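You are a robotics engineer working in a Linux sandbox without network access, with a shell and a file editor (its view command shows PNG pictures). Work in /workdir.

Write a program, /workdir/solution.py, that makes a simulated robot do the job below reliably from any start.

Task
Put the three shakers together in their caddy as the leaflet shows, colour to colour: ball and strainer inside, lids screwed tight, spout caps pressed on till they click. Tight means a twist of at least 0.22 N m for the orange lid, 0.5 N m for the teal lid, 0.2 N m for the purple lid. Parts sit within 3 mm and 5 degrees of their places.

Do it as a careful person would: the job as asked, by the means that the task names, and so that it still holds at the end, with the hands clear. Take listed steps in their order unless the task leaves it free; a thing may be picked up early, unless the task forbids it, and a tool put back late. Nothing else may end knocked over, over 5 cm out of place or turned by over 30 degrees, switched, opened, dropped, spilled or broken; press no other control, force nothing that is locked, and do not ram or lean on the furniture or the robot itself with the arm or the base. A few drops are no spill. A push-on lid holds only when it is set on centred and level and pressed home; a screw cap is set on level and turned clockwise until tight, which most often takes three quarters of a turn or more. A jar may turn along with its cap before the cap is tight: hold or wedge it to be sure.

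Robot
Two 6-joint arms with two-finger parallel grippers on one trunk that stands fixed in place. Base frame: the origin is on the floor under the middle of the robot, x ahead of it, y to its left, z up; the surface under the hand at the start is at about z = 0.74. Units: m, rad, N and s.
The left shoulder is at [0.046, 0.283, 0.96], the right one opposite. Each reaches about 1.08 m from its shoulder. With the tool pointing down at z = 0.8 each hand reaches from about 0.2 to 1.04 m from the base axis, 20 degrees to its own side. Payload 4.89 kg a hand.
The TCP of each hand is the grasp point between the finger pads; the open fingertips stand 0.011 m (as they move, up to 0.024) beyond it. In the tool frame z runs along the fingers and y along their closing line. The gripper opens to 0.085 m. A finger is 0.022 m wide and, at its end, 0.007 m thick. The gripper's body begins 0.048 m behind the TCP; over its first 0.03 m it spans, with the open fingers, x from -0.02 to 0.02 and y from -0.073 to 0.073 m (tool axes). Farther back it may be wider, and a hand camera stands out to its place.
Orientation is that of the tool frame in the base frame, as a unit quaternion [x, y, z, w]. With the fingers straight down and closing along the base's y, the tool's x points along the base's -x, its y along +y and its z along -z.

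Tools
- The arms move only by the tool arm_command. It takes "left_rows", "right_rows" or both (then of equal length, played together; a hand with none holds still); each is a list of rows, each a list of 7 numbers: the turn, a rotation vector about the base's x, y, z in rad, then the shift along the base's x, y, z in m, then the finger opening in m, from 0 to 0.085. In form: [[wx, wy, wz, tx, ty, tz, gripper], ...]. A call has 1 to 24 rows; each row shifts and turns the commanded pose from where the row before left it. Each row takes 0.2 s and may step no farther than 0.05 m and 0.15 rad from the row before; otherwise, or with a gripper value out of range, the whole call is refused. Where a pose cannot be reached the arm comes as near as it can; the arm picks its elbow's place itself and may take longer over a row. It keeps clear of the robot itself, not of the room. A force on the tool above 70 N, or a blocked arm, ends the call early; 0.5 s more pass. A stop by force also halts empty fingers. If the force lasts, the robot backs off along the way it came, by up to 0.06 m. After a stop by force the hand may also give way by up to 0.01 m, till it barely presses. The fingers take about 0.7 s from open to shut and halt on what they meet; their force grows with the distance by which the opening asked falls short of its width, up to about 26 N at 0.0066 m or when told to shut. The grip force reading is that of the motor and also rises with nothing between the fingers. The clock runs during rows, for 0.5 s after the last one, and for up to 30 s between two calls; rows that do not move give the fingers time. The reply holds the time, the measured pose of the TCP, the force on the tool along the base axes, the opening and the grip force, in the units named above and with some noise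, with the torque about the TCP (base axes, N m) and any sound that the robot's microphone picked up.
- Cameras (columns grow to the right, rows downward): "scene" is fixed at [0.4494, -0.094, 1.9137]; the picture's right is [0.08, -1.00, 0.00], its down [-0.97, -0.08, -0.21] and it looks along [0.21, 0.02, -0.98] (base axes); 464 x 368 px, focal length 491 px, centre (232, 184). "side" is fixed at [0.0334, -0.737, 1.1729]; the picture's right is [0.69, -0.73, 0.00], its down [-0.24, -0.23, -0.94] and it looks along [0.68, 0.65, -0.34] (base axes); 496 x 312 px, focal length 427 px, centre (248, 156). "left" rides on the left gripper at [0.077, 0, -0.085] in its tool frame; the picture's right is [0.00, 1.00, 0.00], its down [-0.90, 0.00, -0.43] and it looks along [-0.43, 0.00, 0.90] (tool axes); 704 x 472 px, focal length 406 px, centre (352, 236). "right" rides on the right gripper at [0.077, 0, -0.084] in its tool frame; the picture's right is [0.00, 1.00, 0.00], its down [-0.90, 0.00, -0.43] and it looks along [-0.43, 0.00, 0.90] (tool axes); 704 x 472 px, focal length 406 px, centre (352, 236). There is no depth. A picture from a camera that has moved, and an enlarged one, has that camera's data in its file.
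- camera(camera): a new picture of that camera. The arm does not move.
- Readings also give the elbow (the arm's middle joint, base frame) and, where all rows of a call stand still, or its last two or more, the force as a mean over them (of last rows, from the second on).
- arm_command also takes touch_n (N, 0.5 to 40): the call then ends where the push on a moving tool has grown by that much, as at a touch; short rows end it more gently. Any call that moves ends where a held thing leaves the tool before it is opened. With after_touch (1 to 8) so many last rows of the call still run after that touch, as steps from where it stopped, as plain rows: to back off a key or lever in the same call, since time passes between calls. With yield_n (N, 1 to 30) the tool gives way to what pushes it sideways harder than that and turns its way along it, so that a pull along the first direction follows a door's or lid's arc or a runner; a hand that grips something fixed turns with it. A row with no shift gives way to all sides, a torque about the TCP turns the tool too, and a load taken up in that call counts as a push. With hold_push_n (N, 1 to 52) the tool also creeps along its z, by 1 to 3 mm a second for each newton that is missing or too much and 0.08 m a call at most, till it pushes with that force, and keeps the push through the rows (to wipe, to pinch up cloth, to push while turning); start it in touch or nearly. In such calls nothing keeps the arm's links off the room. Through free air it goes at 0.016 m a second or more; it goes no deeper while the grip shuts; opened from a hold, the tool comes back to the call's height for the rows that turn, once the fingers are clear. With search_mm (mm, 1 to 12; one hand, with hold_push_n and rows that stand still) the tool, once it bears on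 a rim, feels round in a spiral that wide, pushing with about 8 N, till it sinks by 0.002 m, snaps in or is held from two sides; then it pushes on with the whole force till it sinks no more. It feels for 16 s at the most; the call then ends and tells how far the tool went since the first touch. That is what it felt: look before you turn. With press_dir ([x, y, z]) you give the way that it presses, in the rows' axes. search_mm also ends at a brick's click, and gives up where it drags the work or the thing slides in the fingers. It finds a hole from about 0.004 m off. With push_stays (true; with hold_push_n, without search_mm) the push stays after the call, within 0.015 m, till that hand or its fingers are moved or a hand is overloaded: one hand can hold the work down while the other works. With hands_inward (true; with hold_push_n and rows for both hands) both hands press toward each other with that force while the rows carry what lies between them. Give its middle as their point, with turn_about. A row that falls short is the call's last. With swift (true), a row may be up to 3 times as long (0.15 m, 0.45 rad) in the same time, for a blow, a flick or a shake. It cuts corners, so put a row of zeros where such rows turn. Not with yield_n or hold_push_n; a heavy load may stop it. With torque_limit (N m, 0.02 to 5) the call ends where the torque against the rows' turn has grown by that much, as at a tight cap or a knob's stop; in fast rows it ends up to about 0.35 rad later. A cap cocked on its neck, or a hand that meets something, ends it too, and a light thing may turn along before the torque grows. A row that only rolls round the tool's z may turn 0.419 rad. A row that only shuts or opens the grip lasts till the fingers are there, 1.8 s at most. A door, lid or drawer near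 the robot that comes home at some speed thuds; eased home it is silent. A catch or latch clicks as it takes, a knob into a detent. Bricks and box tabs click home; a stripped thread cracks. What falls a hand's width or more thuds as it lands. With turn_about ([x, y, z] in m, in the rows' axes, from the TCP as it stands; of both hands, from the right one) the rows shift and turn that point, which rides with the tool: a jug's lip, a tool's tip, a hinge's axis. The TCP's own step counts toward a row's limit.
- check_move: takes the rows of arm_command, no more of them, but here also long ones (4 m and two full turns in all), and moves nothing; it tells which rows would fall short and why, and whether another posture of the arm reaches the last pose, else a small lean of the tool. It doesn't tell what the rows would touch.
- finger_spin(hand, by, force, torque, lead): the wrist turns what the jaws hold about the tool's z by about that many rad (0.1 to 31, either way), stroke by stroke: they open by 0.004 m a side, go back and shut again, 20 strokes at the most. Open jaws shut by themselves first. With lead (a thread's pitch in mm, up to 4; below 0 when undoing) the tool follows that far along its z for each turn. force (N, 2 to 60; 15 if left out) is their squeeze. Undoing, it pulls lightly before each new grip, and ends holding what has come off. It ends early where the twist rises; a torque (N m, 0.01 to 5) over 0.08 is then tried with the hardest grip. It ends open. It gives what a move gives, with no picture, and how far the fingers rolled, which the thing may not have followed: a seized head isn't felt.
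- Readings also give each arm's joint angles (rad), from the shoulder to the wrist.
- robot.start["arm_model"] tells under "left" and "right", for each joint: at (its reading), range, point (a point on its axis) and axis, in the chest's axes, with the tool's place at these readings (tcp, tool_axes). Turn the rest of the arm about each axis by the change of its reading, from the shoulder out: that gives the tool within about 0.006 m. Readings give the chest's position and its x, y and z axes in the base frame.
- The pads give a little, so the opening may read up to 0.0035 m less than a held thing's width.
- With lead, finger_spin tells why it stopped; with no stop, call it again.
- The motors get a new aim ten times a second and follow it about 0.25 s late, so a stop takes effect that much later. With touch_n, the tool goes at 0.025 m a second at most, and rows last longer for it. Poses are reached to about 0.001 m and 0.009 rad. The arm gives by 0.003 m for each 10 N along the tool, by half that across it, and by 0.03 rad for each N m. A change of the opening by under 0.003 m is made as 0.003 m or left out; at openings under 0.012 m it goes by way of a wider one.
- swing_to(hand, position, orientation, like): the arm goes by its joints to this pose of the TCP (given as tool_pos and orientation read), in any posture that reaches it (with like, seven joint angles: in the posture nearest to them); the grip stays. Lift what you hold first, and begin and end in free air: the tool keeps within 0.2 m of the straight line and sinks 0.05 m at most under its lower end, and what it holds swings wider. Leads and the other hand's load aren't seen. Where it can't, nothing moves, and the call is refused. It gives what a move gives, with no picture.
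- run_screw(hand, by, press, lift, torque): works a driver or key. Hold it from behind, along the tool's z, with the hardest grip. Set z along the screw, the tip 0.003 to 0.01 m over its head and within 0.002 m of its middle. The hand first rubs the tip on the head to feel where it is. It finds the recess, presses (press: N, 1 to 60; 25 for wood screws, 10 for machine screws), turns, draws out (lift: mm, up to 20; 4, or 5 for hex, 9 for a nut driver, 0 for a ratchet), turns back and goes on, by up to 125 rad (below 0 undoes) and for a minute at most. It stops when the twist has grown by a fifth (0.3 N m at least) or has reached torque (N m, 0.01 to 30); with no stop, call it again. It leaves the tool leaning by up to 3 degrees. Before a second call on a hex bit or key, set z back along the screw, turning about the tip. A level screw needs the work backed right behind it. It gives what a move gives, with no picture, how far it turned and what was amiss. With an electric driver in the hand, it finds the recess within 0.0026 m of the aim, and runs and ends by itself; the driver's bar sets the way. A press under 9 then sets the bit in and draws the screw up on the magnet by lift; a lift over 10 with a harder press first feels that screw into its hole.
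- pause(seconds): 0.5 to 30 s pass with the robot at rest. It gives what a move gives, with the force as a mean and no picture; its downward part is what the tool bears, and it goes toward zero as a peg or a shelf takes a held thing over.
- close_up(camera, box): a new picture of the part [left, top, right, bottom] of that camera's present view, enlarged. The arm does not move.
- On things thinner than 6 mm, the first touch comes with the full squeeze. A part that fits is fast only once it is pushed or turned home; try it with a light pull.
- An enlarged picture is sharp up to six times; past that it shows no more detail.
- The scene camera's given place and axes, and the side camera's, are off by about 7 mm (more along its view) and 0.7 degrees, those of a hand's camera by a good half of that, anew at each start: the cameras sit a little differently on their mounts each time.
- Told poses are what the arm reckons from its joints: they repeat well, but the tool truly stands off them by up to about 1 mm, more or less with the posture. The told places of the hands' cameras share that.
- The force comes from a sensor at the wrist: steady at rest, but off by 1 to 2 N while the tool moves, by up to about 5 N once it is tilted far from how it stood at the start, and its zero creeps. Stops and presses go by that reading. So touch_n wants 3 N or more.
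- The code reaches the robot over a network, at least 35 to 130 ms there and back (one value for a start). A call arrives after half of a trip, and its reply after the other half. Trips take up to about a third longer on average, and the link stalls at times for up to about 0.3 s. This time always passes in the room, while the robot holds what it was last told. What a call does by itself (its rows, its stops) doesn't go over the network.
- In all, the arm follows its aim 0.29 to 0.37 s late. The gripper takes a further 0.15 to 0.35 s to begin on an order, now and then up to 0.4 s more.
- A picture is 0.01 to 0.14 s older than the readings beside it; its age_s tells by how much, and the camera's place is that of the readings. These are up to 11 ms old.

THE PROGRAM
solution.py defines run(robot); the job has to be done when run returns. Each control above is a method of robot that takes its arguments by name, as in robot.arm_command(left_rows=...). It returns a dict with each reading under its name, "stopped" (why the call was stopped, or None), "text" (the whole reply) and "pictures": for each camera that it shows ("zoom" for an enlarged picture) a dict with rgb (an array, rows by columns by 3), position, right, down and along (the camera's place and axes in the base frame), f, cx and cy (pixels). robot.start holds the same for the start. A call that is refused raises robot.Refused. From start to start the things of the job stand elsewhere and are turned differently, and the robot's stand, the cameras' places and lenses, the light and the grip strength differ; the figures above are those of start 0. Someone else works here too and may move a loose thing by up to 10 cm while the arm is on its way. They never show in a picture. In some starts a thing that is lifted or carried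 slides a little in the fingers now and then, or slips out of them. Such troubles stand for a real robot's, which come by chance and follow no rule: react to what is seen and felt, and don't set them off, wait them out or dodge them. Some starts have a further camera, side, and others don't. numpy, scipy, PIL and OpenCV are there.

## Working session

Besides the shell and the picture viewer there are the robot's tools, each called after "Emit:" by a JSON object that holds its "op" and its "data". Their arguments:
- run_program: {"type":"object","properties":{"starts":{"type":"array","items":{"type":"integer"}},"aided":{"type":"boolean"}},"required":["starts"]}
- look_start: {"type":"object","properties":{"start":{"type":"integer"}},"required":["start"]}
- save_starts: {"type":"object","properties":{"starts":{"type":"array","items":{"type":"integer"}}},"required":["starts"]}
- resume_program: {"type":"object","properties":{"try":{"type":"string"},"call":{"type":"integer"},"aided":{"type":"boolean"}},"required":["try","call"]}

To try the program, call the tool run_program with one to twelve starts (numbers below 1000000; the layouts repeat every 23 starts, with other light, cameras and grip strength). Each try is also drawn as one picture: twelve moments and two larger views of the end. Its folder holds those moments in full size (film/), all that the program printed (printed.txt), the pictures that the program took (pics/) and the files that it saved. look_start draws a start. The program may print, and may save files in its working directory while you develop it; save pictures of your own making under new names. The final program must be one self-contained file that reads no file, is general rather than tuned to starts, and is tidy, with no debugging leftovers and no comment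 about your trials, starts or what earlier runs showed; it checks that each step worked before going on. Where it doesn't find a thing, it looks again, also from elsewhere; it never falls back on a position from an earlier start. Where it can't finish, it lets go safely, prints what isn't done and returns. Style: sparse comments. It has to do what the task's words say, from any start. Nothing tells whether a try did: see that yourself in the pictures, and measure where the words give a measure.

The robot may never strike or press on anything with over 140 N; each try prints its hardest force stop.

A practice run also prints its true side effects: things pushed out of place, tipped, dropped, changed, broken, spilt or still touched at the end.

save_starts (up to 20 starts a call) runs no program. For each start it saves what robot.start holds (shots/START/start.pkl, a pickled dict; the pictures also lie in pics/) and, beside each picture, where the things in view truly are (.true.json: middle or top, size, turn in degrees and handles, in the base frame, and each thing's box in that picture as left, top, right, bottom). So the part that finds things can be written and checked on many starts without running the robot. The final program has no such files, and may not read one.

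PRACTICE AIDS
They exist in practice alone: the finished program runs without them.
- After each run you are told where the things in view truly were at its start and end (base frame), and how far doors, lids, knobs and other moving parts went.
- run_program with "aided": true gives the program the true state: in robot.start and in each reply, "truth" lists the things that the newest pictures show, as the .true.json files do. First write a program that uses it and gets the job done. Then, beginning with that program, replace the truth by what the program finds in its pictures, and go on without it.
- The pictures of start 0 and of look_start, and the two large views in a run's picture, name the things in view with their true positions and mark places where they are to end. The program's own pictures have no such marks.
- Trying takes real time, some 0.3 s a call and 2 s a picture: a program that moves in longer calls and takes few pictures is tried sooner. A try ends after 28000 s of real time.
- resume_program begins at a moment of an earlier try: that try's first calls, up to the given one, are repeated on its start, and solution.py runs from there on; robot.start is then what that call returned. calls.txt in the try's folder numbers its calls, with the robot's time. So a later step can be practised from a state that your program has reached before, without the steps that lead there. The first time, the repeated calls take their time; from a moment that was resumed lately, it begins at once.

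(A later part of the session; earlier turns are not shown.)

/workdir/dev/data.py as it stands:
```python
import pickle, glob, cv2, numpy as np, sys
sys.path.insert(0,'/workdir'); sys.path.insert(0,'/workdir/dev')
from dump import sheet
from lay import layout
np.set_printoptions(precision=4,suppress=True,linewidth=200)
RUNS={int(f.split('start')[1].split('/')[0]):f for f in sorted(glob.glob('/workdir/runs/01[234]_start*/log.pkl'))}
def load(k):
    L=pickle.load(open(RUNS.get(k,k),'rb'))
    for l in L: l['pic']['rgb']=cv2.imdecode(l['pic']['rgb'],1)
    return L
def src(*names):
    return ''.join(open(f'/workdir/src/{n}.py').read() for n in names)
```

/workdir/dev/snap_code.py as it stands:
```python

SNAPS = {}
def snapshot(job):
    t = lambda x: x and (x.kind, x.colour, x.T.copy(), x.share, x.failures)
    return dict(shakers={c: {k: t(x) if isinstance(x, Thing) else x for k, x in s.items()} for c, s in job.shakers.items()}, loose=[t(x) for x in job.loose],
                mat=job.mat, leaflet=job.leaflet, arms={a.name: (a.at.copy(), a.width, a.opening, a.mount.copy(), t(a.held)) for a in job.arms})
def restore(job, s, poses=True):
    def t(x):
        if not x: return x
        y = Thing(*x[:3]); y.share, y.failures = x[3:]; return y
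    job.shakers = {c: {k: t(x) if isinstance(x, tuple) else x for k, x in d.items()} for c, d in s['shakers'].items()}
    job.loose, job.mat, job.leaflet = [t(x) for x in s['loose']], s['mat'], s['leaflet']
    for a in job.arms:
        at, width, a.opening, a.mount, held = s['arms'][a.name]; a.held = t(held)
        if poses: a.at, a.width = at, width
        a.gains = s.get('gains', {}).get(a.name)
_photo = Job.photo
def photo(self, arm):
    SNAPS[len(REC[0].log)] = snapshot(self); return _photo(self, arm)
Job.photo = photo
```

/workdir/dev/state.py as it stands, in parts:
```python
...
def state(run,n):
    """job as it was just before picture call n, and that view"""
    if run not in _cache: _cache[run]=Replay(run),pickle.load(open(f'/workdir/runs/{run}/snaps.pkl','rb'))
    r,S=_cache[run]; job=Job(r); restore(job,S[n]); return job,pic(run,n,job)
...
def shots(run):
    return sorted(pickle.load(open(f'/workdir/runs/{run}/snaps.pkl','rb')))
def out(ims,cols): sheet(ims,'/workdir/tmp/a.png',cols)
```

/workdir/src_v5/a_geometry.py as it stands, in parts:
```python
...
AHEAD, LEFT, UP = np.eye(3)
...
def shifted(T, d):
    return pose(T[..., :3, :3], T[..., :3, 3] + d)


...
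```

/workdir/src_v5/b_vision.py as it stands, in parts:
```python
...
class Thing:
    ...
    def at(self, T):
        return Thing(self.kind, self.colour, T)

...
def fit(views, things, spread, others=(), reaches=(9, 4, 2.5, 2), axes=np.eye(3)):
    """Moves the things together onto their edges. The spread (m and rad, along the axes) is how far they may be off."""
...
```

Emit:
{"op": "run_program", "data": {"starts": [50016,50002,50003,50008,50009,50012,50013,50015,50017,50018,50020,50024]}}

```text
start 50016: the program ran to its end; ended at 995 s after 552 calls; force stops 0; side effects: none; picture: runs/029_start50016/film.png
truly, at the start (base frame, m): shaker caddy middle [0.595, -0.12, 0.766], turned -90.0 degrees; orange shaker cup middle [0.48, -0.058, 0.803], turned 153.0 degrees; mixing ball middle [0.489, -0.377, 0.763], turned 94.0 degrees; white strainer middle [0.849, 0.13, 0.751], turned -90.0 degrees; teal shaker cup middle [0.394, 0.135, 0.766], turned 87.0 degrees; mixing ball middle [0.441, -0.356, 0.755], turned 81.0 degrees; white strainer middle [0.703, -0.014, 0.759], turned 176.0 degrees; purple shaker cup middle [0.43, 0.359, 0.795], turned 61.0 degrees; mixing ball middle [0.495, -0.313, 0.763], turned 114.0 degrees; white strainer middle [0.631, 0.318, 0.757], turned 42.0 degrees; orange lid middle [0.746, -0.554, 0.767], turned -137.0 degrees; orange spout cap middle [0.756, -0.426, 0.753], turned -47.0 degrees; teal lid middle [0.693, -0.31, 0.77], turned 100.0 degrees; teal spout cap middle [0.546, -0.352, 0.757], turned -103.0 degrees; purple lid middle [0.488, -0.549, 0.768], turned -87.0 degrees; purple spout cap middle [0.349, -0.224, 0.749], turned -112.0 degrees
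truly, at the end (base frame, m): shaker caddy middle [0.596, -0.12, 0.766], turned -90.0 degrees; orange shaker cup middle [0.596, -0.026, 0.809], turned 54.0 degrees; mixing ball middle [0.596, -0.208, 0.773], turned -53.0 degrees; white strainer middle [0.596, -0.026, 0.867], turned 170.0 degrees; teal shaker cup middle [0.597, -0.12, 0.809], turned 38.0 degrees; mixing ball middle [0.596, -0.028, 0.773], turned -68.0 degrees; white strainer middle [0.596, -0.214, 0.867], turned 65.0 degrees; purple shaker cup middle [0.596, -0.215, 0.809], turned -75.0 degrees; mixing ball middle [0.597, -0.122, 0.773], turned -65.0 degrees; white strainer middle [0.597, -0.12, 0.867], turned -98.0 degrees; orange lid middle [0.596, -0.026, 0.874], turned -91.0 degrees; orange spout cap middle [0.596, -0.026, 0.893], turned -49.0 degrees; teal lid middle [0.597, -0.12, 0.875], turned 127.0 degrees; teal spout cap middle [0.597, -0.12, 0.893], turned -114.0 degrees; purple lid middle [0.596, -0.215, 0.874], turned -68.0 degrees; purple spout cap middle [0.596, -0.215, 0.893], turned -148.0 degrees
orange shaker: done, lid tight at 0.66 N m
teal shaker: done, lid tight at 0.88 N m
purple shaker: done, lid tight at 0.66 N m
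[sim 995 s, calls 553, pictures 118, real 1218 s, cpu 84 s]

start 50002: the program ran to its end; ended at 979 s after 553 calls; force stops 0; side effects: none; picture: runs/029_start50002/film.png
truly, at the start (base frame, m): shaker caddy middle [0.745, -0.02, 0.766], turned -90.0 degrees; orange shaker cup middle [0.482, 0.203, 0.795], turned 119.0 degrees; mixing ball middle [0.835, -0.497, 0.755], turned 114.0 degrees; white strainer middle [0.637, -0.037, 0.759], turned 31.0 degrees; teal shaker cup middle [0.786, 0.51, 0.795], turned -52.0 degrees; mixing ball middle [0.817, -0.291, 0.763], turned -113.0 degrees; white strainer middle [0.632, 0.363, 0.759], turned 97.0 degrees; purple shaker cup middle [0.795, 0.199, 0.803], turned 39.0 degrees; mixing ball middle [0.608, -0.406, 0.755], turned -179.0 degrees; white strainer middle [0.631, 0.16, 0.759], turned 94.0 degrees; orange lid middle [0.878, -0.419, 0.77], turned -23.0 degrees; orange spout cap middle [0.7, -0.436, 0.757], turned -141.0 degrees; teal lid middle [0.92, -0.329, 0.767], turned -15.0 degrees; teal spout cap middle [0.576, -0.279, 0.749], turned 180.0 degrees; purple lid middle [0.605, -0.188, 0.767], turned 39.0 degrees; purple spout cap middle [0.827, -0.029, 0.757], turned -156.0 degrees
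truly, at the end (base frame, m): shaker caddy middle [0.745, -0.02, 0.766], turned -90.0 degrees; orange shaker cup middle [0.747, 0.076, 0.809], turned -30.0 degrees; mixing ball middle [0.751, -0.024, 0.773], turned -54.0 degrees; white strainer middle [0.747, 0.076, 0.867], turned -149.0 degrees; teal shaker cup middle [0.746, -0.021, 0.809], turned 148.0 degrees; mixing ball middle [0.744, -0.116, 0.773], turned 91.0 degrees; white strainer middle [0.745, -0.022, 0.867], turned -53.0 degrees; purple shaker cup middle [0.745, -0.117, 0.809], turned -61.0 degrees; mixing ball middle [0.749, 0.074, 0.773], turned 36.0 degrees; white strainer middle [0.745, -0.117, 0.867], turned 3.0 degrees; orange lid middle [0.747, 0.076, 0.874], turned 10.0 degrees; orange spout cap middle [0.747, 0.076, 0.893], turned -144.0 degrees; teal lid middle [0.746, -0.021, 0.875], turned 16.0 degrees; teal spout cap middle [0.746, -0.021, 0.893], turned 155.0 degrees; purple lid middle [0.745, -0.117, 0.874], turned 53.0 degrees; purple spout cap middle [0.745, -0.117, 0.893], turned 82.0 degrees
the fingers missed the teal cap
the teal cap is not where it was
orange shaker: done, lid tight at 0.63 N m
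teal shaker: done, lid tight at 0.93 N m
purple shaker: done, lid tight at 0.67 N m
[sim 979 s, calls 554, pictures 119, real 1196 s, cpu 93 s]

start 50003: the program ran to its end; ended at 1095 s after 582 calls; force stops 0; side effects: none; picture: runs/029_start50003/film.png
truly, at the start (base frame, m): shaker caddy middle [0.645, 0.03, 0.766], turned -90.0 degrees; orange shaker cup middle [0.437, 0.372, 0.766], turned 81.0 degrees; mixing ball middle [0.739, -0.368, 0.763], turned 68.0 degrees; white strainer middle [0.654, 0.302, 0.759], turned -113.0 degrees; teal shaker cup middle [0.544, 0.512, 0.795], turned 155.0 degrees; mixing ball middle [0.622, -0.427, 0.755], turned 36.0 degrees; white strainer middle [0.513, 0.198, 0.756], turned -67.0 degrees; purple shaker cup middle [0.491, 0.103, 0.795], turned 176.0 degrees; mixing ball middle [0.536, -0.153, 0.763], turned -94.0 degrees; white strainer middle [0.9, 0.34, 0.751], turned 167.0 degrees; orange lid middle [0.927, -0.314, 0.762], turned -90.0 degrees; orange spout cap middle [0.523, -0.409, 0.753], turned 160.0 degrees; teal lid middle [0.404, -0.134, 0.762], turned -174.0 degrees; teal spout cap middle [0.791, -0.329, 0.757], turned 2.0 degrees; purple lid middle [0.724, -0.22, 0.77], turned -136.0 degrees; purple spout cap middle [0.435, -0.258, 0.749], turned 158.0 degrees
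truly, at the end (base frame, m): shaker caddy middle [0.646, 0.03, 0.766], turned -90.0 degrees; orange shaker cup middle [0.647, 0.126, 0.809], turned 154.0 degrees; mixing ball middle [0.646, -0.063, 0.773], turned -86.0 degrees; white strainer middle [0.646, -0.064, 0.867], turned 113.0 degrees; teal shaker cup middle [0.645, 0.031, 0.809], turned -46.0 degrees; mixing ball middle [0.646, 0.12, 0.773], turned -38.0 degrees; white strainer middle [0.646, 0.126, 0.867], turned 177.0 degrees; purple shaker cup middle [0.646, -0.064, 0.809], turned 66.0 degrees; mixing ball middle [0.652, 0.032, 0.773], turned 83.0 degrees; white strainer middle [0.645, 0.031, 0.867], turned 15.0 degrees; orange lid middle [0.647, 0.126, 0.874], turned -64.0 degrees; orange spout cap middle [0.647, 0.126, 0.893], turned 100.0 degrees; teal lid middle [0.645, 0.031, 0.875], turned 139.0 degrees; teal spout cap middle [0.645, 0.031, 0.893], turned -8.0 degrees; purple lid middle [0.646, -0.064, 0.874], turned -118.0 degrees; purple spout cap middle [0.646, -0.064, 0.893], turned 133.0 degrees
orange shaker: done, lid tight at 0.68 N m
teal shaker: done, lid tight at 0.89 N m
purple shaker: done, lid tight at 0.60 N m
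[sim 1095 s, calls 583, pictures 121, real 1327 s, cpu 89 s]

start 50008: the program ran to its end; ended at 1117 s after 629 calls; force stops 0; side effects: none; picture: runs/029_start50008/film.png
truly, at the start (base frame, m): shaker caddy middle [0.595, -0.02, 0.766], turned -90.0 degrees; orange shaker cup middle [0.771, 0.238, 0.799], turned 9.0 degrees; mixing ball middle [0.622, -0.205, 0.763], turned -173.0 degrees; white strainer middle [0.614, 0.415, 0.758], turned -55.0 degrees; teal shaker cup middle [0.841, 0.259, 0.795], turned -65.0 degrees; mixing ball middle [0.511, -0.163, 0.763], turned -62.0 degrees; white strainer middle [0.466, 0.224, 0.757], turned 90.0 degrees; purple shaker cup middle [0.693, 0.072, 0.803], turned 83.0 degrees; mixing ball middle [0.613, -0.468, 0.755], turned -66.0 degrees; white strainer middle [0.652, 0.234, 0.759], turned -96.0 degrees; orange lid middle [0.677, -0.339, 0.77], turned -141.0 degrees; orange spout cap middle [0.43, -0.198, 0.749], turned -142.0 degrees; teal lid middle [0.804, -0.48, 0.762], turned -65.0 degrees; teal spout cap middle [0.532, -0.468, 0.753], turned 174.0 degrees; purple lid middle [0.882, -0.359, 0.762], turned 84.0 degrees; purple spout cap middle [0.754, -0.301, 0.754], turned -97.0 degrees
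truly, at the end (base frame, m): shaker caddy middle [0.596, -0.021, 0.766], turned -90.0 degrees; orange shaker cup middle [0.596, 0.075, 0.809], turned -138.0 degrees; mixing ball middle [0.595, -0.117, 0.773], turned -34.0 degrees; white strainer middle [0.596, 0.075, 0.867], turned 154.0 degrees; teal shaker cup middle [0.596, -0.021, 0.809], turned 103.0 degrees; mixing ball middle [0.594, -0.028, 0.773], turned 145.0 degrees; white strainer middle [0.595, -0.021, 0.867], turned -51.0 degrees; purple shaker cup middle [0.596, -0.116, 0.809], turned -33.0 degrees; mixing ball middle [0.602, 0.075, 0.773], turned -132.0 degrees; white strainer middle [0.597, -0.117, 0.867], turned 128.0 degrees; orange lid middle [0.596, 0.075, 0.874], turned -112.0 degrees; orange spout cap middle [0.596, 0.075, 0.893], turned -179.0 degrees; teal lid middle [0.596, -0.021, 0.875], turned -50.0 degrees; teal spout cap middle [0.596, -0.021, 0.893], turned 110.0 degrees; purple lid middle [0.596, -0.116, 0.874], turned 110.0 degrees; purple spout cap middle [0.596, -0.116, 0.893], turned -114.0 degrees
orange shaker: done, lid tight at 0.62 N m
teal shaker: done, lid tight at 0.92 N m
purple shaker: done, lid tight at 0.61 N m
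[sim 1117 s, calls 630, pictures 140, real 1404 s, cpu 115 s]

start 50009: the program ran to its end; ended at 930 s after 534 calls; force stops 0; side effects: none; picture: runs/029_start50009/film.png
truly, at the start (base frame, m): shaker caddy middle [0.582, -0.126, 0.766], turned -90.0 degrees; orange shaker cup middle [0.516, 0.385, 0.795], turned 22.0 degrees; mixing ball middle [0.769, -0.561, 0.755], turned -134.0 degrees; white strainer middle [0.872, 0.159, 0.751], turned 46.0 degrees; teal shaker cup middle [0.499, 0.061, 0.803], turned 93.0 degrees; mixing ball middle [0.543, -0.616, 0.755], turned -105.0 degrees; white strainer middle [0.466, 0.303, 0.759], turned 84.0 degrees; purple shaker cup middle [0.558, 0.162, 0.803], turned -112.0 degrees; mixing ball middle [0.659, -0.211, 0.763], turned 147.0 degrees; white strainer middle [0.451, 0.136, 0.757], turned 84.0 degrees; orange lid middle [0.608, -0.638, 0.762], turned -12.0 degrees; orange spout cap middle [0.524, -0.39, 0.757], turned -63.0 degrees; teal lid middle [0.67, -0.408, 0.77], turned -54.0 degrees; teal spout cap middle [0.477, -0.437, 0.757], turned 172.0 degrees; purple lid middle [0.488, -0.309, 0.77], turned 3.0 degrees; purple spout cap middle [0.463, -0.184, 0.757], turned 133.0 degrees
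truly, at the end (base frame, m): shaker caddy middle [0.584, -0.125, 0.766], turned -90.0 degrees; orange shaker cup middle [0.584, -0.029, 0.809], turned -150.0 degrees; mixing ball middle [0.586, -0.029, 0.773], turned 100.0 degrees; white strainer middle [0.585, -0.22, 0.867], turned -73.0 degrees; teal shaker cup middle [0.584, -0.124, 0.809], turned -45.0 degrees; mixing ball middle [0.586, -0.119, 0.773], turned 125.0 degrees; white strainer middle [0.584, -0.124, 0.867], turned -46.0 degrees; purple shaker cup middle [0.585, -0.221, 0.809], turned 124.0 degrees; mixing ball middle [0.585, -0.214, 0.773], turned -45.0 degrees; white strainer middle [0.584, -0.028, 0.867], turned -18.0 degrees; orange lid middle [0.584, -0.029, 0.874], turned 49.0 degrees; orange spout cap middle [0.584, -0.029, 0.893], turned -70.0 degrees; teal lid middle [0.584, -0.124, 0.875], turned -19.0 degrees; teal spout cap middle [0.584, -0.124, 0.893], turned 178.0 degrees; purple lid middle [0.585, -0.221, 0.874], turned -11.0 degrees; purple spout cap middle [0.585, -0.221, 0.893], turned 101.0 degrees
orange shaker: done, lid tight at 0.65 N m
teal shaker: done, lid tight at 0.89 N m
purple shaker: done, lid tight at 0.79 N m
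[sim 930 s, calls 535, pictures 115, real 1179 s, cpu 80 s]

start 50012: the program ran to its end; ended at 1001 s after 568 calls; force stops 0; side effects: none; picture: runs/029_start50012/film.png
truly, at the start (base frame, m): shaker caddy middle [0.595, -0.17, 0.766], turned -90.0 degrees; orange shaker cup middle [0.391, -0.028, 0.766], turned 89.0 degrees; mixing ball middle [0.611, -0.489, 0.767], turned -179.0 degrees; white strainer middle [0.677, 0.137, 0.759], turned 42.0 degrees; teal shaker cup middle [0.595, 0.022, 0.803], turned 132.0 degrees; mixing ball middle [0.48, -0.201, 0.763], turned 105.0 degrees; white strainer middle [0.676, 0.266, 0.758], turned 79.0 degrees; purple shaker cup middle [0.688, -0.018, 0.803], turned 88.0 degrees; mixing ball middle [0.755, -0.613, 0.755], turned 64.0 degrees; white strainer middle [0.492, 0.133, 0.759], turned 102.0 degrees; orange lid middle [0.46, -0.374, 0.768], turned 6.0 degrees; orange spout cap middle [0.466, -0.598, 0.753], turned 75.0 degrees; teal lid middle [0.456, -0.461, 0.767], turned -80.0 degrees; teal spout cap middle [0.666, -0.257, 0.757], turned 21.0 degrees; purple lid middle [0.644, -0.624, 0.767], turned 141.0 degrees; purple spout cap middle [0.51, -0.648, 0.749], turned -176.0 degrees
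truly, at the end (base frame, m): shaker caddy middle [0.596, -0.17, 0.766], turned -90.0 degrees; orange shaker cup middle [0.597, -0.074, 0.809], turned -127.0 degrees; mixing ball middle [0.603, -0.168, 0.773], turned 69.0 degrees; white strainer middle [0.596, -0.17, 0.867], turned -53.0 degrees; teal shaker cup middle [0.597, -0.17, 0.809], turned 48.0 degrees; mixing ball middle [0.599, -0.26, 0.773], turned -58.0 degrees; white strainer middle [0.597, -0.074, 0.867], turned -51.0 degrees; purple shaker cup middle [0.597, -0.265, 0.809], turned 3.0 degrees; mixing ball middle [0.598, -0.078, 0.773], turned -60.0 degrees; white strainer middle [0.597, -0.265, 0.867], turned 9.0 degrees; orange lid middle [0.597, -0.074, 0.874], turned -2.0 degrees; orange spout cap middle [0.597, -0.074, 0.893], turned 70.0 degrees; teal lid middle [0.597, -0.17, 0.875], turned -7.0 degrees; teal spout cap middle [0.597, -0.17, 0.893], turned -118.0 degrees; purple lid middle [0.597, -0.265, 0.874], turned -164.0 degrees; purple spout cap middle [0.597, -0.265, 0.893], turned -149.0 degrees
orange shaker: done, lid tight at 0.89 N m
teal shaker: done, lid tight at 0.91 N m
purple shaker: done, lid tight at 0.65 N m
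[sim 1001 s, calls 569, pictures 120, real 1248 s, cpu 90 s]

start 50013: the program ran to its end; ended at 1185 s after 659 calls; force stops 0; side effects: none; picture: runs/029_start50013/film.png
truly, at the start (base frame, m): shaker caddy middle [0.695, -0.02, 0.766], turned -90.0 degrees; orange shaker cup middle [0.734, 0.261, 0.803], turned 83.0 degrees; mixing ball middle [0.6, -0.396, 0.763], turned -45.0 degrees; white strainer middle [0.568, 0.08, 0.757], turned 24.0 degrees; teal shaker cup middle [0.788, 0.344, 0.803], turned 93.0 degrees; mixing ball middle [0.616, -0.174, 0.763], turned 104.0 degrees; white strainer middle [0.664, 0.355, 0.759], turned -142.0 degrees; purple shaker cup middle [0.738, 0.493, 0.795], turned 176.0 degrees; mixing ball middle [0.806, -0.119, 0.763], turned 52.0 degrees; white strainer middle [0.576, 0.155, 0.759], turned 178.0 degrees; orange lid middle [0.826, -0.454, 0.768], turned -127.0 degrees; orange spout cap middle [0.61, -0.106, 0.757], turned 69.0 degrees; teal lid middle [0.788, -0.225, 0.77], turned -90.0 degrees; teal spout cap middle [0.556, -0.227, 0.753], turned 81.0 degrees; purple lid middle [0.68, -0.528, 0.762], turned -72.0 degrees; purple spout cap middle [0.448, -0.187, 0.749], turned 53.0 degrees
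truly, at the end (base frame, m): shaker caddy middle [0.696, -0.021, 0.766], turned -90.0 degrees; orange shaker cup middle [0.697, 0.074, 0.809], turned -23.0 degrees; mixing ball middle [0.701, -0.025, 0.773], turned -140.0 degrees; white strainer middle [0.698, 0.074, 0.867], turned -37.0 degrees; teal shaker cup middle [0.697, -0.02, 0.809], turned -28.0 degrees; mixing ball middle [0.7, 0.068, 0.773], turned 15.0 degrees; white strainer middle [0.695, -0.117, 0.867], turned 139.0 degrees; purple shaker cup middle [0.696, -0.117, 0.809], turned 83.0 degrees; mixing ball middle [0.701, -0.119, 0.773], turned -81.0 degrees; white strainer middle [0.698, -0.02, 0.867], turned 108.0 degrees; orange lid middle [0.697, 0.074, 0.874], turned -58.0 degrees; orange spout cap middle [0.697, 0.074, 0.893], turned 30.0 degrees; teal lid middle [0.697, -0.02, 0.875], turned -6.0 degrees; teal spout cap middle [0.697, -0.02, 0.893], turned 167.0 degrees; purple lid middle [0.696, -0.117, 0.874], turned -1.0 degrees; purple spout cap middle [0.696, -0.117, 0.893], turned 25.0 degrees
the teal lid has moved
orange shaker: done, lid tight at 0.68 N m
teal shaker: done, lid tight at 0.89 N m
purple shaker: done, lid tight at 0.61 N m
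[sim 1185 s, calls 660, pictures 157, real 1467 s, cpu 108 s]

start 50015: the program ran to its end; ended at 983 s after 548 calls; force stops 0; side effects: none; picture: runs/029_start50015/film.png
truly, at the start (base frame, m): shaker caddy middle [0.595, -0.17, 0.766], turned -90.0 degrees; orange shaker cup middle [0.487, 0.255, 0.803], turned -23.0 degrees; mixing ball middle [0.684, -0.657, 0.755], turned -106.0 degrees; white strainer middle [0.582, 0.222, 0.759], turned -42.0 degrees; teal shaker cup middle [0.692, 0.307, 0.795], turned 163.0 degrees; mixing ball middle [0.687, -0.362, 0.763], turned -10.0 degrees; white strainer middle [0.483, -0.055, 0.759], turned -133.0 degrees; purple shaker cup middle [0.843, 0.172, 0.795], turned 119.0 degrees; mixing ball middle [0.55, -0.586, 0.763], turned 30.0 degrees; white strainer middle [0.655, 0.089, 0.759], turned -60.0 degrees; orange lid middle [0.472, -0.593, 0.767], turned -12.0 degrees; orange spout cap middle [0.672, -0.402, 0.757], turned 69.0 degrees; teal lid middle [0.877, -0.428, 0.762], turned -137.0 degrees; teal spout cap middle [0.496, -0.34, 0.757], turned 54.0 degrees; purple lid middle [0.502, -0.221, 0.77], turned 98.0 degrees; purple spout cap middle [0.79, -0.47, 0.749], turned -35.0 degrees
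truly, at the end (base frame, m): shaker caddy middle [0.596, -0.17, 0.766], turned -90.0 degrees; orange shaker cup middle [0.597, -0.074, 0.809], turned -147.0 degrees; mixing ball middle [0.602, -0.07, 0.773], turned 135.0 degrees; white strainer middle [0.596, -0.264, 0.867], turned -145.0 degrees; teal shaker cup middle [0.597, -0.17, 0.809], turned -15.0 degrees; mixing ball middle [0.598, -0.258, 0.773], turned 140.0 degrees; white strainer middle [0.597, -0.073, 0.867], turned 137.0 degrees; purple shaker cup middle [0.596, -0.264, 0.809], turned 21.0 degrees; mixing ball middle [0.6, -0.173, 0.773], turned -108.0 degrees; white strainer middle [0.597, -0.17, 0.867], turned -178.0 degrees; orange lid middle [0.597, -0.074, 0.874], turned 52.0 degrees; orange spout cap middle [0.597, -0.074, 0.893], turned 70.0 degrees; teal lid middle [0.597, -0.17, 0.875], turned -108.0 degrees; teal spout cap middle [0.597, -0.17, 0.893], turned 40.0 degrees; purple lid middle [0.596, -0.264, 0.874], turned 112.0 degrees; purple spout cap middle [0.596, -0.264, 0.893], turned -28.0 degrees
the fingers missed the teal cap
the teal cap is not where it was
orange shaker: done, lid tight at 0.62 N m
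teal shaker: done, lid tight at 0.90 N m
purple shaker: done, lid tight at 0.71 N m
[sim 984 s, calls 549, pictures 119, real 1213 s, cpu 88 s]

start 50017: the program ran to its end; ended at 992 s after 567 calls; force stops 0; side effects: none; picture: runs/029_start50017/film.png
truly, at the start (base frame, m): shaker caddy middle [0.645, -0.02, 0.766], turned -90.0 degrees; orange shaker cup middle [0.645, 0.467, 0.795], turned 100.0 degrees; mixing ball middle [0.661, -0.213, 0.763], turned 147.0 degrees; white strainer middle [0.51, 0.135, 0.756], turned -79.0 degrees; teal shaker cup middle [0.903, 0.247, 0.795], turned 43.0 degrees; mixing ball middle [0.525, -0.439, 0.763], turned 54.0 degrees; white strainer middle [0.539, 0.284, 0.759], turned -50.0 degrees; purple shaker cup middle [0.533, 0.022, 0.803], turned -89.0 degrees; mixing ball middle [0.815, -0.391, 0.755], turned -31.0 degrees; white strainer middle [0.641, 0.313, 0.759], turned -91.0 degrees; orange lid middle [0.657, -0.514, 0.762], turned 117.0 degrees; orange spout cap middle [0.738, -0.116, 0.757], turned -51.0 degrees; teal lid middle [0.58, -0.25, 0.77], turned -171.0 degrees; teal spout cap middle [0.448, -0.167, 0.749], turned 18.0 degrees; purple lid middle [0.527, -0.11, 0.77], turned 108.0 degrees; purple spout cap middle [0.87, -0.332, 0.749], turned -48.0 degrees
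truly, at the end (base frame, m): shaker caddy middle [0.646, -0.019, 0.766], turned -90.0 degrees; orange shaker cup middle [0.647, 0.077, 0.809], turned -53.0 degrees; mixing ball middle [0.647, -0.108, 0.773], turned -53.0 degrees; white strainer middle [0.646, 0.077, 0.867], turned 166.0 degrees; teal shaker cup middle [0.647, -0.018, 0.809], turned -119.0 degrees; mixing ball middle [0.65, -0.013, 0.773], turned -99.0 degrees; white strainer middle [0.646, -0.113, 0.867], turned -175.0 degrees; purple shaker cup middle [0.647, -0.114, 0.809], turned 172.0 degrees; mixing ball middle [0.648, 0.075, 0.773], turned -176.0 degrees; white strainer middle [0.647, -0.018, 0.867], turned 131.0 degrees; orange lid middle [0.647, 0.077, 0.874], turned 157.0 degrees; orange spout cap middle [0.647, 0.077, 0.893], turned -101.0 degrees; teal lid middle [0.647, -0.018, 0.875], turned -150.0 degrees; teal spout cap middle [0.647, -0.018, 0.893], turned -13.0 degrees; purple lid middle [0.647, -0.114, 0.874], turned 113.0 degrees; purple spout cap middle [0.647, -0.114, 0.893], turned -80.0 degrees
orange shaker: done, lid tight at 0.65 N m
teal shaker: done, lid tight at 0.89 N m
purple shaker: done, lid tight at 0.66 N m
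[sim 992 s, calls 568, pictures 131, real 1263 s, cpu 92 s]

start 50018: the program ran to its end; ended at 1068 s after 588 calls; force stops 0; side effects: none; picture: runs/029_start50018/film.png
truly, at the start (base frame, m): shaker caddy middle [0.645, -0.12, 0.766], turned -90.0 degrees; orange shaker cup middle [0.664, 0.399, 0.795], turned -31.0 degrees; mixing ball middle [0.622, -0.513, 0.763], turned -94.0 degrees; white strainer middle [0.538, -0.167, 0.759], turned 110.0 degrees; teal shaker cup middle [0.873, 0.174, 0.795], turned -52.0 degrees; mixing ball middle [0.678, -0.592, 0.755], turned 80.0 degrees; white strainer middle [0.567, 0.24, 0.759], turned -6.0 degrees; purple shaker cup middle [0.64, 0.08, 0.803], turned 92.0 degrees; mixing ball middle [0.753, -0.532, 0.763], turned -139.0 degrees; white strainer middle [0.512, 0.113, 0.756], turned 89.0 degrees; orange lid middle [0.807, -0.441, 0.768], turned -97.0 degrees; orange spout cap middle [0.732, -0.405, 0.757], turned 11.0 degrees; teal lid middle [0.716, -0.464, 0.77], turned 179.0 degrees; teal spout cap middle [0.531, -0.506, 0.757], turned 76.0 degrees; purple lid middle [0.505, -0.365, 0.767], turned 53.0 degrees; purple spout cap middle [0.559, -0.094, 0.757], turned 145.0 degrees
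truly, at the end (base frame, m): shaker caddy middle [0.646, -0.12, 0.766], turned -90.0 degrees; orange shaker cup middle [0.647, -0.024, 0.809], turned -179.0 degrees; mixing ball middle [0.646, -0.209, 0.773], turned 81.0 degrees; white strainer middle [0.647, -0.023, 0.867], turned -64.0 degrees; teal shaker cup middle [0.645, -0.119, 0.809], turned 104.0 degrees; mixing ball middle [0.652, -0.02, 0.773], turned -54.0 degrees; white strainer middle [0.644, -0.214, 0.867], turned -140.0 degrees; purple shaker cup middle [0.645, -0.214, 0.809], turned -39.0 degrees; mixing ball middle [0.647, -0.113, 0.773], turned 54.0 degrees; white strainer middle [0.644, -0.119, 0.867], turned -70.0 degrees; orange lid middle [0.647, -0.024, 0.874], turned -69.0 degrees; orange spout cap middle [0.647, -0.024, 0.893], turned 10.0 degrees; teal lid middle [0.645, -0.119, 0.875], turned 155.0 degrees; teal spout cap middle [0.645, -0.119, 0.893], turned -99.0 degrees; purple lid middle [0.645, -0.214, 0.874], turned 40.0 degrees; purple spout cap middle [0.645, -0.214, 0.893], turned -176.0 degrees
the teal cap is not seen well in the hand
orange shaker: done, lid tight at 0.81 N m
teal shaker: done, lid tight at 0.88 N m
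purple shaker: done, lid tight at 0.66 N m
[sim 1068 s, calls 589, pictures 120, real 1374 s, cpu 94 s]

start 50020: the program ran to its end; ended at 1215 s after 658 calls; force stops 0; side effects: none; picture: runs/029_start50020/film.png
truly, at the start (base frame, m): shaker caddy middle [0.645, -0.02, 0.766], turned -90.0 degrees; orange shaker cup middle [0.445, 0.188, 0.766], turned 90.0 degrees; mixing ball middle [0.505, -0.29, 0.755], turned 135.0 degrees; white strainer middle [0.548, 0.223, 0.759], turned -93.0 degrees; teal shaker cup middle [0.874, 0.294, 0.766], turned 94.0 degrees; mixing ball middle [0.545, -0.168, 0.763], turned -2.0 degrees; white strainer middle [0.706, 0.328, 0.759], turned 159.0 degrees; purple shaker cup middle [0.743, -0.114, 0.803], turned -60.0 degrees; mixing ball middle [0.544, -0.37, 0.763], turned -150.0 degrees; white strainer middle [0.547, 0.409, 0.759], turned -126.0 degrees; orange lid middle [0.657, -0.537, 0.762], turned -43.0 degrees; orange spout cap middle [0.806, -0.272, 0.753], turned 124.0 degrees; teal lid middle [0.751, -0.408, 0.77], turned 50.0 degrees; teal spout cap middle [0.599, -0.404, 0.757], turned -62.0 degrees; purple lid middle [0.714, -0.282, 0.77], turned 97.0 degrees; purple spout cap middle [0.435, -0.441, 0.749], turned 101.0 degrees
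truly, at the end (base frame, m): shaker caddy middle [0.646, -0.02, 0.766], turned -90.0 degrees; orange shaker cup middle [0.648, 0.075, 0.809], turned 50.0 degrees; mixing ball middle [0.65, -0.025, 0.773], turned 42.0 degrees; white strainer middle [0.647, -0.116, 0.867], turned -163.0 degrees; teal shaker cup middle [0.647, -0.02, 0.809], turned -172.0 degrees; mixing ball middle [0.652, 0.078, 0.773], turned -116.0 degrees; white strainer middle [0.648, 0.075, 0.867], turned 77.0 degrees; purple shaker cup middle [0.647, -0.116, 0.809], turned -171.0 degrees; mixing ball middle [0.652, -0.119, 0.773], turned 111.0 degrees; white strainer middle [0.647, -0.02, 0.867], turned 142.0 degrees; orange lid middle [0.648, 0.075, 0.874], turned 35.0 degrees; orange spout cap middle [0.648, 0.075, 0.893], turned 113.0 degrees; teal lid middle [0.647, -0.02, 0.875], turned 110.0 degrees; teal spout cap middle [0.647, -0.02, 0.893], turned -65.0 degrees; purple lid middle [0.647, -0.116, 0.874], turned 173.0 degrees; purple spout cap middle [0.647, -0.116, 0.893], turned 107.0 degrees
the left arm stopped in row 5 (left hand): the held thing left the tool; the commanded pose is now the measured one
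orange shaker: done, lid tight at 0.61 N m
teal shaker: done, lid tight at 0.89 N m
purple shaker: done, lid tight at 0.63 N m
[sim 1215 s, calls 659, pictures 145, real 1491 s, cpu 114 s]

start 50024: the program ran to its end; ended at 1068 s after 581 calls; force stops 0; side effects: none; picture: runs/029_start50024/film.png
truly, at the start (base frame, m): shaker caddy middle [0.595, -0.12, 0.766], turned -90.0 degrees; orange shaker cup middle [0.814, 0.2, 0.795], turned -115.0 degrees; mixing ball middle [0.46, -0.441, 0.755], turned 116.0 degrees; white strainer middle [0.516, 0.074, 0.759], turned -177.0 degrees; teal shaker cup middle [0.691, 0.307, 0.803], turned -36.0 degrees; mixing ball middle [0.456, -0.34, 0.755], turned 28.0 degrees; white strainer middle [0.461, 0.174, 0.756], turned -12.0 degrees; purple shaker cup middle [0.506, 0.36, 0.795], turned -74.0 degrees; mixing ball middle [0.601, -0.568, 0.755], turned 103.0 degrees; white strainer middle [0.631, 0.413, 0.751], turned -96.0 degrees; orange lid middle [0.709, -0.578, 0.767], turned 97.0 degrees; orange spout cap middle [0.649, -0.347, 0.757], turned 161.0 degrees; teal lid middle [0.803, -0.42, 0.762], turned -102.0 degrees; teal spout cap middle [0.508, -0.529, 0.757], turned 35.0 degrees; purple lid middle [0.505, -0.182, 0.77], turned -81.0 degrees; purple spout cap middle [0.394, -0.215, 0.749], turned -53.0 degrees
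truly, at the end (base frame, m): shaker caddy middle [0.595, -0.12, 0.766], turned -90.0 degrees; orange shaker cup middle [0.597, -0.025, 0.809], turned 142.0 degrees; mixing ball middle [0.6, -0.119, 0.773], turned -34.0 degrees; white strainer middle [0.596, -0.12, 0.867], turned 69.0 degrees; teal shaker cup middle [0.597, -0.12, 0.809], turned -174.0 degrees; mixing ball middle [0.595, -0.025, 0.773], turned -121.0 degrees; white strainer middle [0.597, -0.026, 0.867], turned -131.0 degrees; purple shaker cup middle [0.596, -0.215, 0.809], turned 107.0 degrees; mixing ball middle [0.594, -0.216, 0.773], turned 44.0 degrees; white strainer middle [0.597, -0.215, 0.867], turned 116.0 degrees; orange lid middle [0.597, -0.025, 0.874], turned 147.0 degrees; orange spout cap middle [0.597, -0.025, 0.893], turned 152.0 degrees; teal lid middle [0.597, -0.12, 0.875], turned -68.0 degrees; teal spout cap middle [0.597, -0.12, 0.893], turned 45.0 degrees; purple lid middle [0.596, -0.215, 0.874], turned -63.0 degrees; purple spout cap middle [0.596, -0.215, 0.893], turned -83.0 degrees
the left arm stopped in row 4 (left hand): the held thing left the tool; the commanded pose is now the measured one
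the left arm stopped in row 6 (left hand): the held thing left the tool; the commanded pose is now the measured one
orange shaker: done, lid tight at 0.67 N m
teal shaker: done, lid tight at 0.89 N m
purple shaker: done, lid tight at 0.74 N m
[sim 1068 s, calls 582, pictures 131, real 1298 s, cpu 97 s]
```

```bash
cd /workdir; for r in 029_start50002 029_start50015 029_start50018; do echo == $r; grep -n -B7 -A12 '!!!' runs/$r/trace.txt | cut -c1-150 | head -36; done; for r in runs/027_start50019 runs/027_start50021; do grep -h -B4 -A7 'missed' $r/trace.txt | cut -c1-150; done
```

```text
== 029_start50002
337- 486  847.5     -> True
338- 486  847.5   -> True
339- 486  847.5 add cap [teal, purple]
340- 486  847.5   pick right <teal cap [ 0.5761 -0.2794  0.7486] tilt 0.0 sh 0.72>
341- 486  847.5     study right <teal cap [ 0.5761 -0.2794  0.7486] tilt 0.0 sh 0.72>
342- 490  858.4       id 2 <teal cap [ 0.5757 -0.2791  0.7493] tilt 0.9 sh 0.76> lead 13
343- 490  858.4       = <teal cap [ 0.5757 -0.2791  0.7493] tilt 0.9 sh 0.76>
344: 498  873.2     !!! the fingers missed the teal cap
345- 498  873.2 add cap [teal, purple]
346- 498  873.2   pick right <teal cap [ 0.5758 -0.2792  0.7492] tilt 0.0 sh 0.76>
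347- 498  873.2     study right <teal cap [ 0.5758 -0.2792  0.7492] tilt 0.0 sh 0.76>
348- 501  879.0       forget <teal cap [ 0.5758 -0.2792  0.7492] tilt 0.0 sh 0.76>
349: 501  879.0       !!! the teal cap is not where it was
350- 501  879.0 add cap [teal, purple]
351- 501  879.0   pick right <teal cap [ 0.5015 -0.254   0.7481] tilt 0.6 sh 0.78>
352- 501  879.0     study right <teal cap [ 0.5015 -0.254   0.7481] tilt 0.6 sh 0.78>
353- 505  887.2       id 2 <teal cap [ 0.5015 -0.2547  0.7488] tilt 1.0 sh 0.78> lead 14
354- 505  887.2       = <teal cap [ 0.5015 -0.2547  0.7488] tilt 1.0 sh 0.78>
355- 511  898.8     forget <teal cap [ 0.5014 -0.2547  0.7486] tilt 0.0 sh 0.78>
356- 512  900.5   aim right teal
357- 514  904.7     examine right view
358- 514  904.7       -> <teal cap [ 0.7802 -0.0208  0.936 ] tilt 1.1 sh 0.76>
359- 514  904.7     track view teal <teal cap [ 0.7802 -0.0208  0.936 ] tilt 1.1 sh 0.76>
360- 514  904.7       -> True
361- 514  904.7     -> True
== 029_start50015
337- 480  863.0     -> True
338- 480  863.0   -> True
339- 480  863.0 add cap [orange, teal]
340- 480  863.0   pick right <teal cap [ 0.4954 -0.34    0.7568] tilt 0.0 sh 0.87>
341- 480  863.0     study right <teal cap [ 0.4954 -0.34    0.7568] tilt 0.0 sh 0.87>
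342- 484  872.5       id 2 <teal cap [ 0.496  -0.34    0.7565] tilt 1.5 sh 0.80> lead 14
343- 484  872.5       = <teal cap [ 0.496  -0.34    0.7565] tilt 1.5 sh 0.80>
344: 492  888.3     !!! the fingers missed the teal cap
345- 492  888.3 add cap [orange, teal]
346- 492  888.3   pick right <orange cap [ 0.6721 -0.402   0.7564] tilt 0.0 sh 0.88>
347- 492  888.3     study right <orange cap [ 0.6721 -0.402   0.7564] tilt 0.0 sh 0.88>
348- 497  899.9       id 2 <orange cap [ 0.6723 -0.4019  0.7565] tilt 0.4 sh 0.79> lead 13
349- 497  899.9       = <orange cap [ 0.6723 -0.4019  0.7565] tilt 0.4 sh 0.79>
350- 503  912.3     forget <orange cap [ 0.6722 -0.4018  0.7564] tilt 0.0 sh 0.79>
351- 504  914.1   aim right orange
352- 506  917.9     examine right view
353- 506  917.9       -> <orange cap [ 0.6317 -0.0717  0.9361] tilt 5.1 sh 0.76>
354- 506  917.9     track view orange <orange cap [ 0.6317 -0.0717  0.9361] tilt 5.1 sh 0.76>
355- 506  917.9       -> True
356- 506  917.9     -> True
--
363- 520  935.9     id 1 <orange cap [ 0.5966 -0.0736  0.8922] tilt 1.2 sh 0.79> lead 10
364- 520  935.9     -> True
365- 520  935.9   -> True
366- 520  935.9 add cap [teal]
367- 520  935.9   pick right <teal cap [ 0.4959 -0.3399  0.7564] tilt 0.0 sh 0.80>
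368- 520  935.9     study right <teal cap [ 0.4959 -0.3399  0.7564] tilt 0.0 sh 0.80>
369- 522  939.5       forget <teal cap [ 0.4959 -0.3399  0.7564] tilt 0.0 sh 0.80>
370: 522  939.5       !!! the teal cap is not where it was
371- 522  939.5 add cap [teal]
372- 522  939.5   pick right <teal cap [ 0.5281 -0.3982  0.7551] tilt 1.7 sh 0.84>
373- 522  939.5     study right <teal cap [ 0.5281 -0.3982  0.7551] tilt 1.7 sh 0.84>
374- 526  946.1       id 2 <teal cap [ 0.5269 -0.3985  0.7568] tilt 1.5 sh 0.78> lead 14
375- 526  946.1       = <teal cap [ 0.5269 -0.3985  0.7568] tilt 1.5 sh 0.78>
376- 532  957.6     forget <teal cap [ 0.5268 -0.3984  0.7566] tilt 0.0 sh 0.78>
377- 533  959.3   aim right teal
== 029_start50018
343- 515  917.2   pick right <teal cap [ 0.5303 -0.5063  0.7565] tilt 0.0 sh 0.83>
344- 515  917.2     study right <teal cap [ 0.5303 -0.5063  0.7565] tilt 0.0 sh 0.83>
345- 519  927.1       id 2 <teal cap [ 0.5302 -0.5062  0.7564] tilt 1.7 sh 0.76> lead 12
346- 519  927.1       = <teal cap [ 0.5302 -0.5062  0.7564] tilt 1.7 sh 0.76>
347- 525  938.1     forget <teal cap [ 0.5302 -0.5062  0.7563] tilt 0.0 sh 0.76>
348- 526  939.9   aim right teal
349- 528  945.0     examine right view
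350: 528  945.0       !!! the teal cap is not seen well in the hand
351- 530  947.5 set_down right
352- 533  959.2      STOP stopped in row 12 (right hand): the force on the tool changed by as much as was asked; the commanded pose now 
353- 535  962.1 add cap [teal, purple]
354- 535  962.1   pick left <purple cap [ 0.5583 -0.0949  0.757 ] tilt 0.0 sh 0.83>
355- 535  962.1     study left <purple cap [ 0.5583 -0.0949  0.757 ] tilt 0.0 sh 0.83>
356- 541  983.7       id 2 <purple cap [ 0.5592 -0.093   0.7571] tilt 1.7 sh 0.83> lead 15
357- 541  983.7       = <purple cap [ 0.5592 -0.093   0.7571] tilt 1.7 sh 0.83>
358- 547  994.5     forget <purple cap [ 0.5593 -0.093   0.757 ] tilt 0.0 sh 0.83>
359- 548  996.2   aim left purple
360- 550  999.8     examine left view
361- 550  999.8       -> <purple cap [ 0.6827 -0.2128  0.9352] tilt 0.1 sh 0.66>
362- 550  999.8     track view purple <purple cap [ 0.6827 -0.2128  0.9352] tilt 0.1 sh 0.66>
 490  867.3   pick right <purple cap [ 0.6941 -0.4531  0.7575] tilt 0.0 sh 0.78>
 490  867.3     study right <purple cap [ 0.6941 -0.4531  0.7575] tilt 0.0 sh 0.78>
 496  882.2       id 2 <purple cap [ 0.695  -0.4531  0.7573] tilt 1.0 sh 0.83> lead 14
 496  882.2       = <purple cap [ 0.695  -0.4531  0.7573] tilt 1.0 sh 0.83>
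 504  896.9     !!! the fingers missed the purple cap
 504  896.9 add cap [orange, teal, purple]
 504  896.9   pick right <orange cap [ 0.3838 -0.4309  0.7492] tilt 3.3 sh 0.77>
 504  896.9     study right <orange cap [ 0.3838 -0.4309  0.7492] tilt 3.3 sh 0.77>
 509  907.3       id 2 <orange cap [ 0.3841 -0.4309  0.7495] tilt 1.2 sh 0.79> lead 15
 509  907.3       = <orange cap [ 0.3841 -0.4309  0.7495] tilt 1.2 sh 0.79>
 515  918.8     forget <orange cap [ 0.384  -0.4309  0.7496] tilt 0.0 sh 0.79>
 516  920.4   aim right orange
 155  292.5   pick left <white strainer [0.7618 0.372  0.7514] tilt 0.0 sh 0.84>
 155  292.5     study left <white strainer [0.7618 0.372  0.7514] tilt 0.0 sh 0.84>
 160  306.4       id 2 <white strainer [0.7621 0.3721 0.7514] tilt 0.8 sh 0.83> lead 102
 160  306.4       = <white strainer [0.7621 0.3721 0.7514] tilt 0.8 sh 0.83>
 168  321.6     !!! the fingers missed the white strainer
 168  321.6 add strainer [orange, teal, purple]
 168  321.6   pick left <white strainer [0.5756 0.1128 0.7593] tilt 1.5 sh 0.92>
 168  321.6     study left <white strainer [0.5756 0.1128 0.7593] tilt 1.5 sh 0.92>
 171  328.4       forget <white strainer [0.7623 0.3721 0.7515] tilt 0.0 sh 0.83>
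 173  332.5       id 2 <white strainer [0.5786 0.1129 0.7593] tilt 0.8 sh 0.84> lead 104
 173  332.5       = <white strainer [0.5786 0.1129 0.7593] tilt 0.8 sh 0.84>
 179  343.5     forget <white strainer [0.5785 0.1128 0.7595] tilt 0.0 sh 0.84>
```

```bash
cd /workdir; export OMP_NUM_THREADS=1; python3 - <<'E'
import sys; sys.path.insert(0,'/workdir/dev')
from state import *
ims=[]
for run,ns in (('029_start50018',[521,528]),('029_start50002',[492,501])):
    for n in ns:
        k=[k for k in shots(run) if k>=n][0]; job,v=state(run,k); ims.append(v.image.astype(np.uint8)); print(run,k,v.arm.width,v.arm.held and (v.arm.held.p,v.arm.held.axis))
        if v.arm.held:
            arm=v.arm
            trials = [arm.held.at(arm.at @ shifted(arm.held.T, 0.004 * slide * UP)) for slide in (0, 0, -1, 1, -2, 2, -3, 3)]
            for trial in trials:
                reaches = (30, 16, 8, 4, 2.5, 2) if trial is trials[0] else (8, 4, 2.5, 2)
                fit([v], [trial], (0.003, 0.0007, 0.003, 0.02, 0.1, 0.02), (), reaches, arm.at[:3, :3])
                L=np.linalg.inv(arm.at)@trial.T; print(round(trial.share,2),L[:3,3],L[:3,2])
out(ims,2)
E
grep -A12 '528  945.0       !!!' runs/029_start50018/trace.txt >/dev/null; tail -22 runs/029_start50018/trace.txt | cut -c1-150
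```

```text
029_start50018 522 0.0416 None
029_start50018 528 0.0234 (array([0.0004, 0.    , 0.0195]), array([ 0.0023,  0.    , -1.    ]))
0.07 [-0.0008  0.0001  0.0185] [ 0.0118 -0.0001 -0.9999]
0.07 [-0.0008  0.0001  0.0185] [ 0.0118 -0.0001 -0.9999]
0.07 [0.0013 0.0002 0.0161] [ 0.0088 -0.0005 -1.    ]
0.09 [-0.0004 -0.0003  0.0232] [ 0.0245 -0.0013 -0.9997]
0.21 [-0.0021 -0.0003  0.0102] [-0.0067  0.0027 -1.    ]
0.15 [-0.0013 -0.0003  0.0268] [-0.0506 -0.0036 -0.9987]
0.23 [-0.0004 -0.0003  0.0073] [-0.0046  0.0021 -1.    ]
0.02 [ 0.0009 -0.      0.0316] [ 0.0003 -0.0002 -1.    ]
029_start50002 493 0.0413 None
029_start50002 501 0.0847 None
 562 1016.1   -> True
 562 1016.1 add cap [teal]
 562 1016.1   pick left <teal cap [0.72   0.0889 0.7494] tilt 0.0 sh 0.00>
 562 1016.1     study left <teal cap [0.72   0.0889 0.7494] tilt 0.0 sh 0.00>
 566 1028.7       id 2 <teal cap [0.7184 0.092  0.7568] tilt 1.2 sh 0.76> lead 10
 566 1028.7       = <teal cap [0.7184 0.092  0.7568] tilt 1.2 sh 0.76>
 572 1039.9     forget <teal cap [0.7184 0.0921 0.7566] tilt 0.0 sh 0.76>
 573 1041.7   aim left teal
 575 1044.8     examine left view
 575 1044.8       -> <teal cap [ 0.6815 -0.1166  0.9356] tilt 2.2 sh 0.73>
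 575 1044.8     track view teal <teal cap [ 0.6815 -0.1166  0.9356] tilt 2.2 sh 0.73>
 575 1044.8       -> True
 575 1044.8     -> True
 575 1044.8   lower left teal
 577 1049.7        STOP stopped in row 8 (left hand): the force on the tool changed by as much as was asked; the commanded pose now li
 577 1049.7     -> True
 577 1049.7   press left 24
 581 1053.6        HEARD : snap
 584 1057.5   confirm left teal cap
 587 1061.7     id 1 <teal cap [ 0.6448 -0.1184  0.8925] tilt 1.7 sh 0.80> lead 11
 587 1061.7     -> True
 587 1061.7   -> True
```

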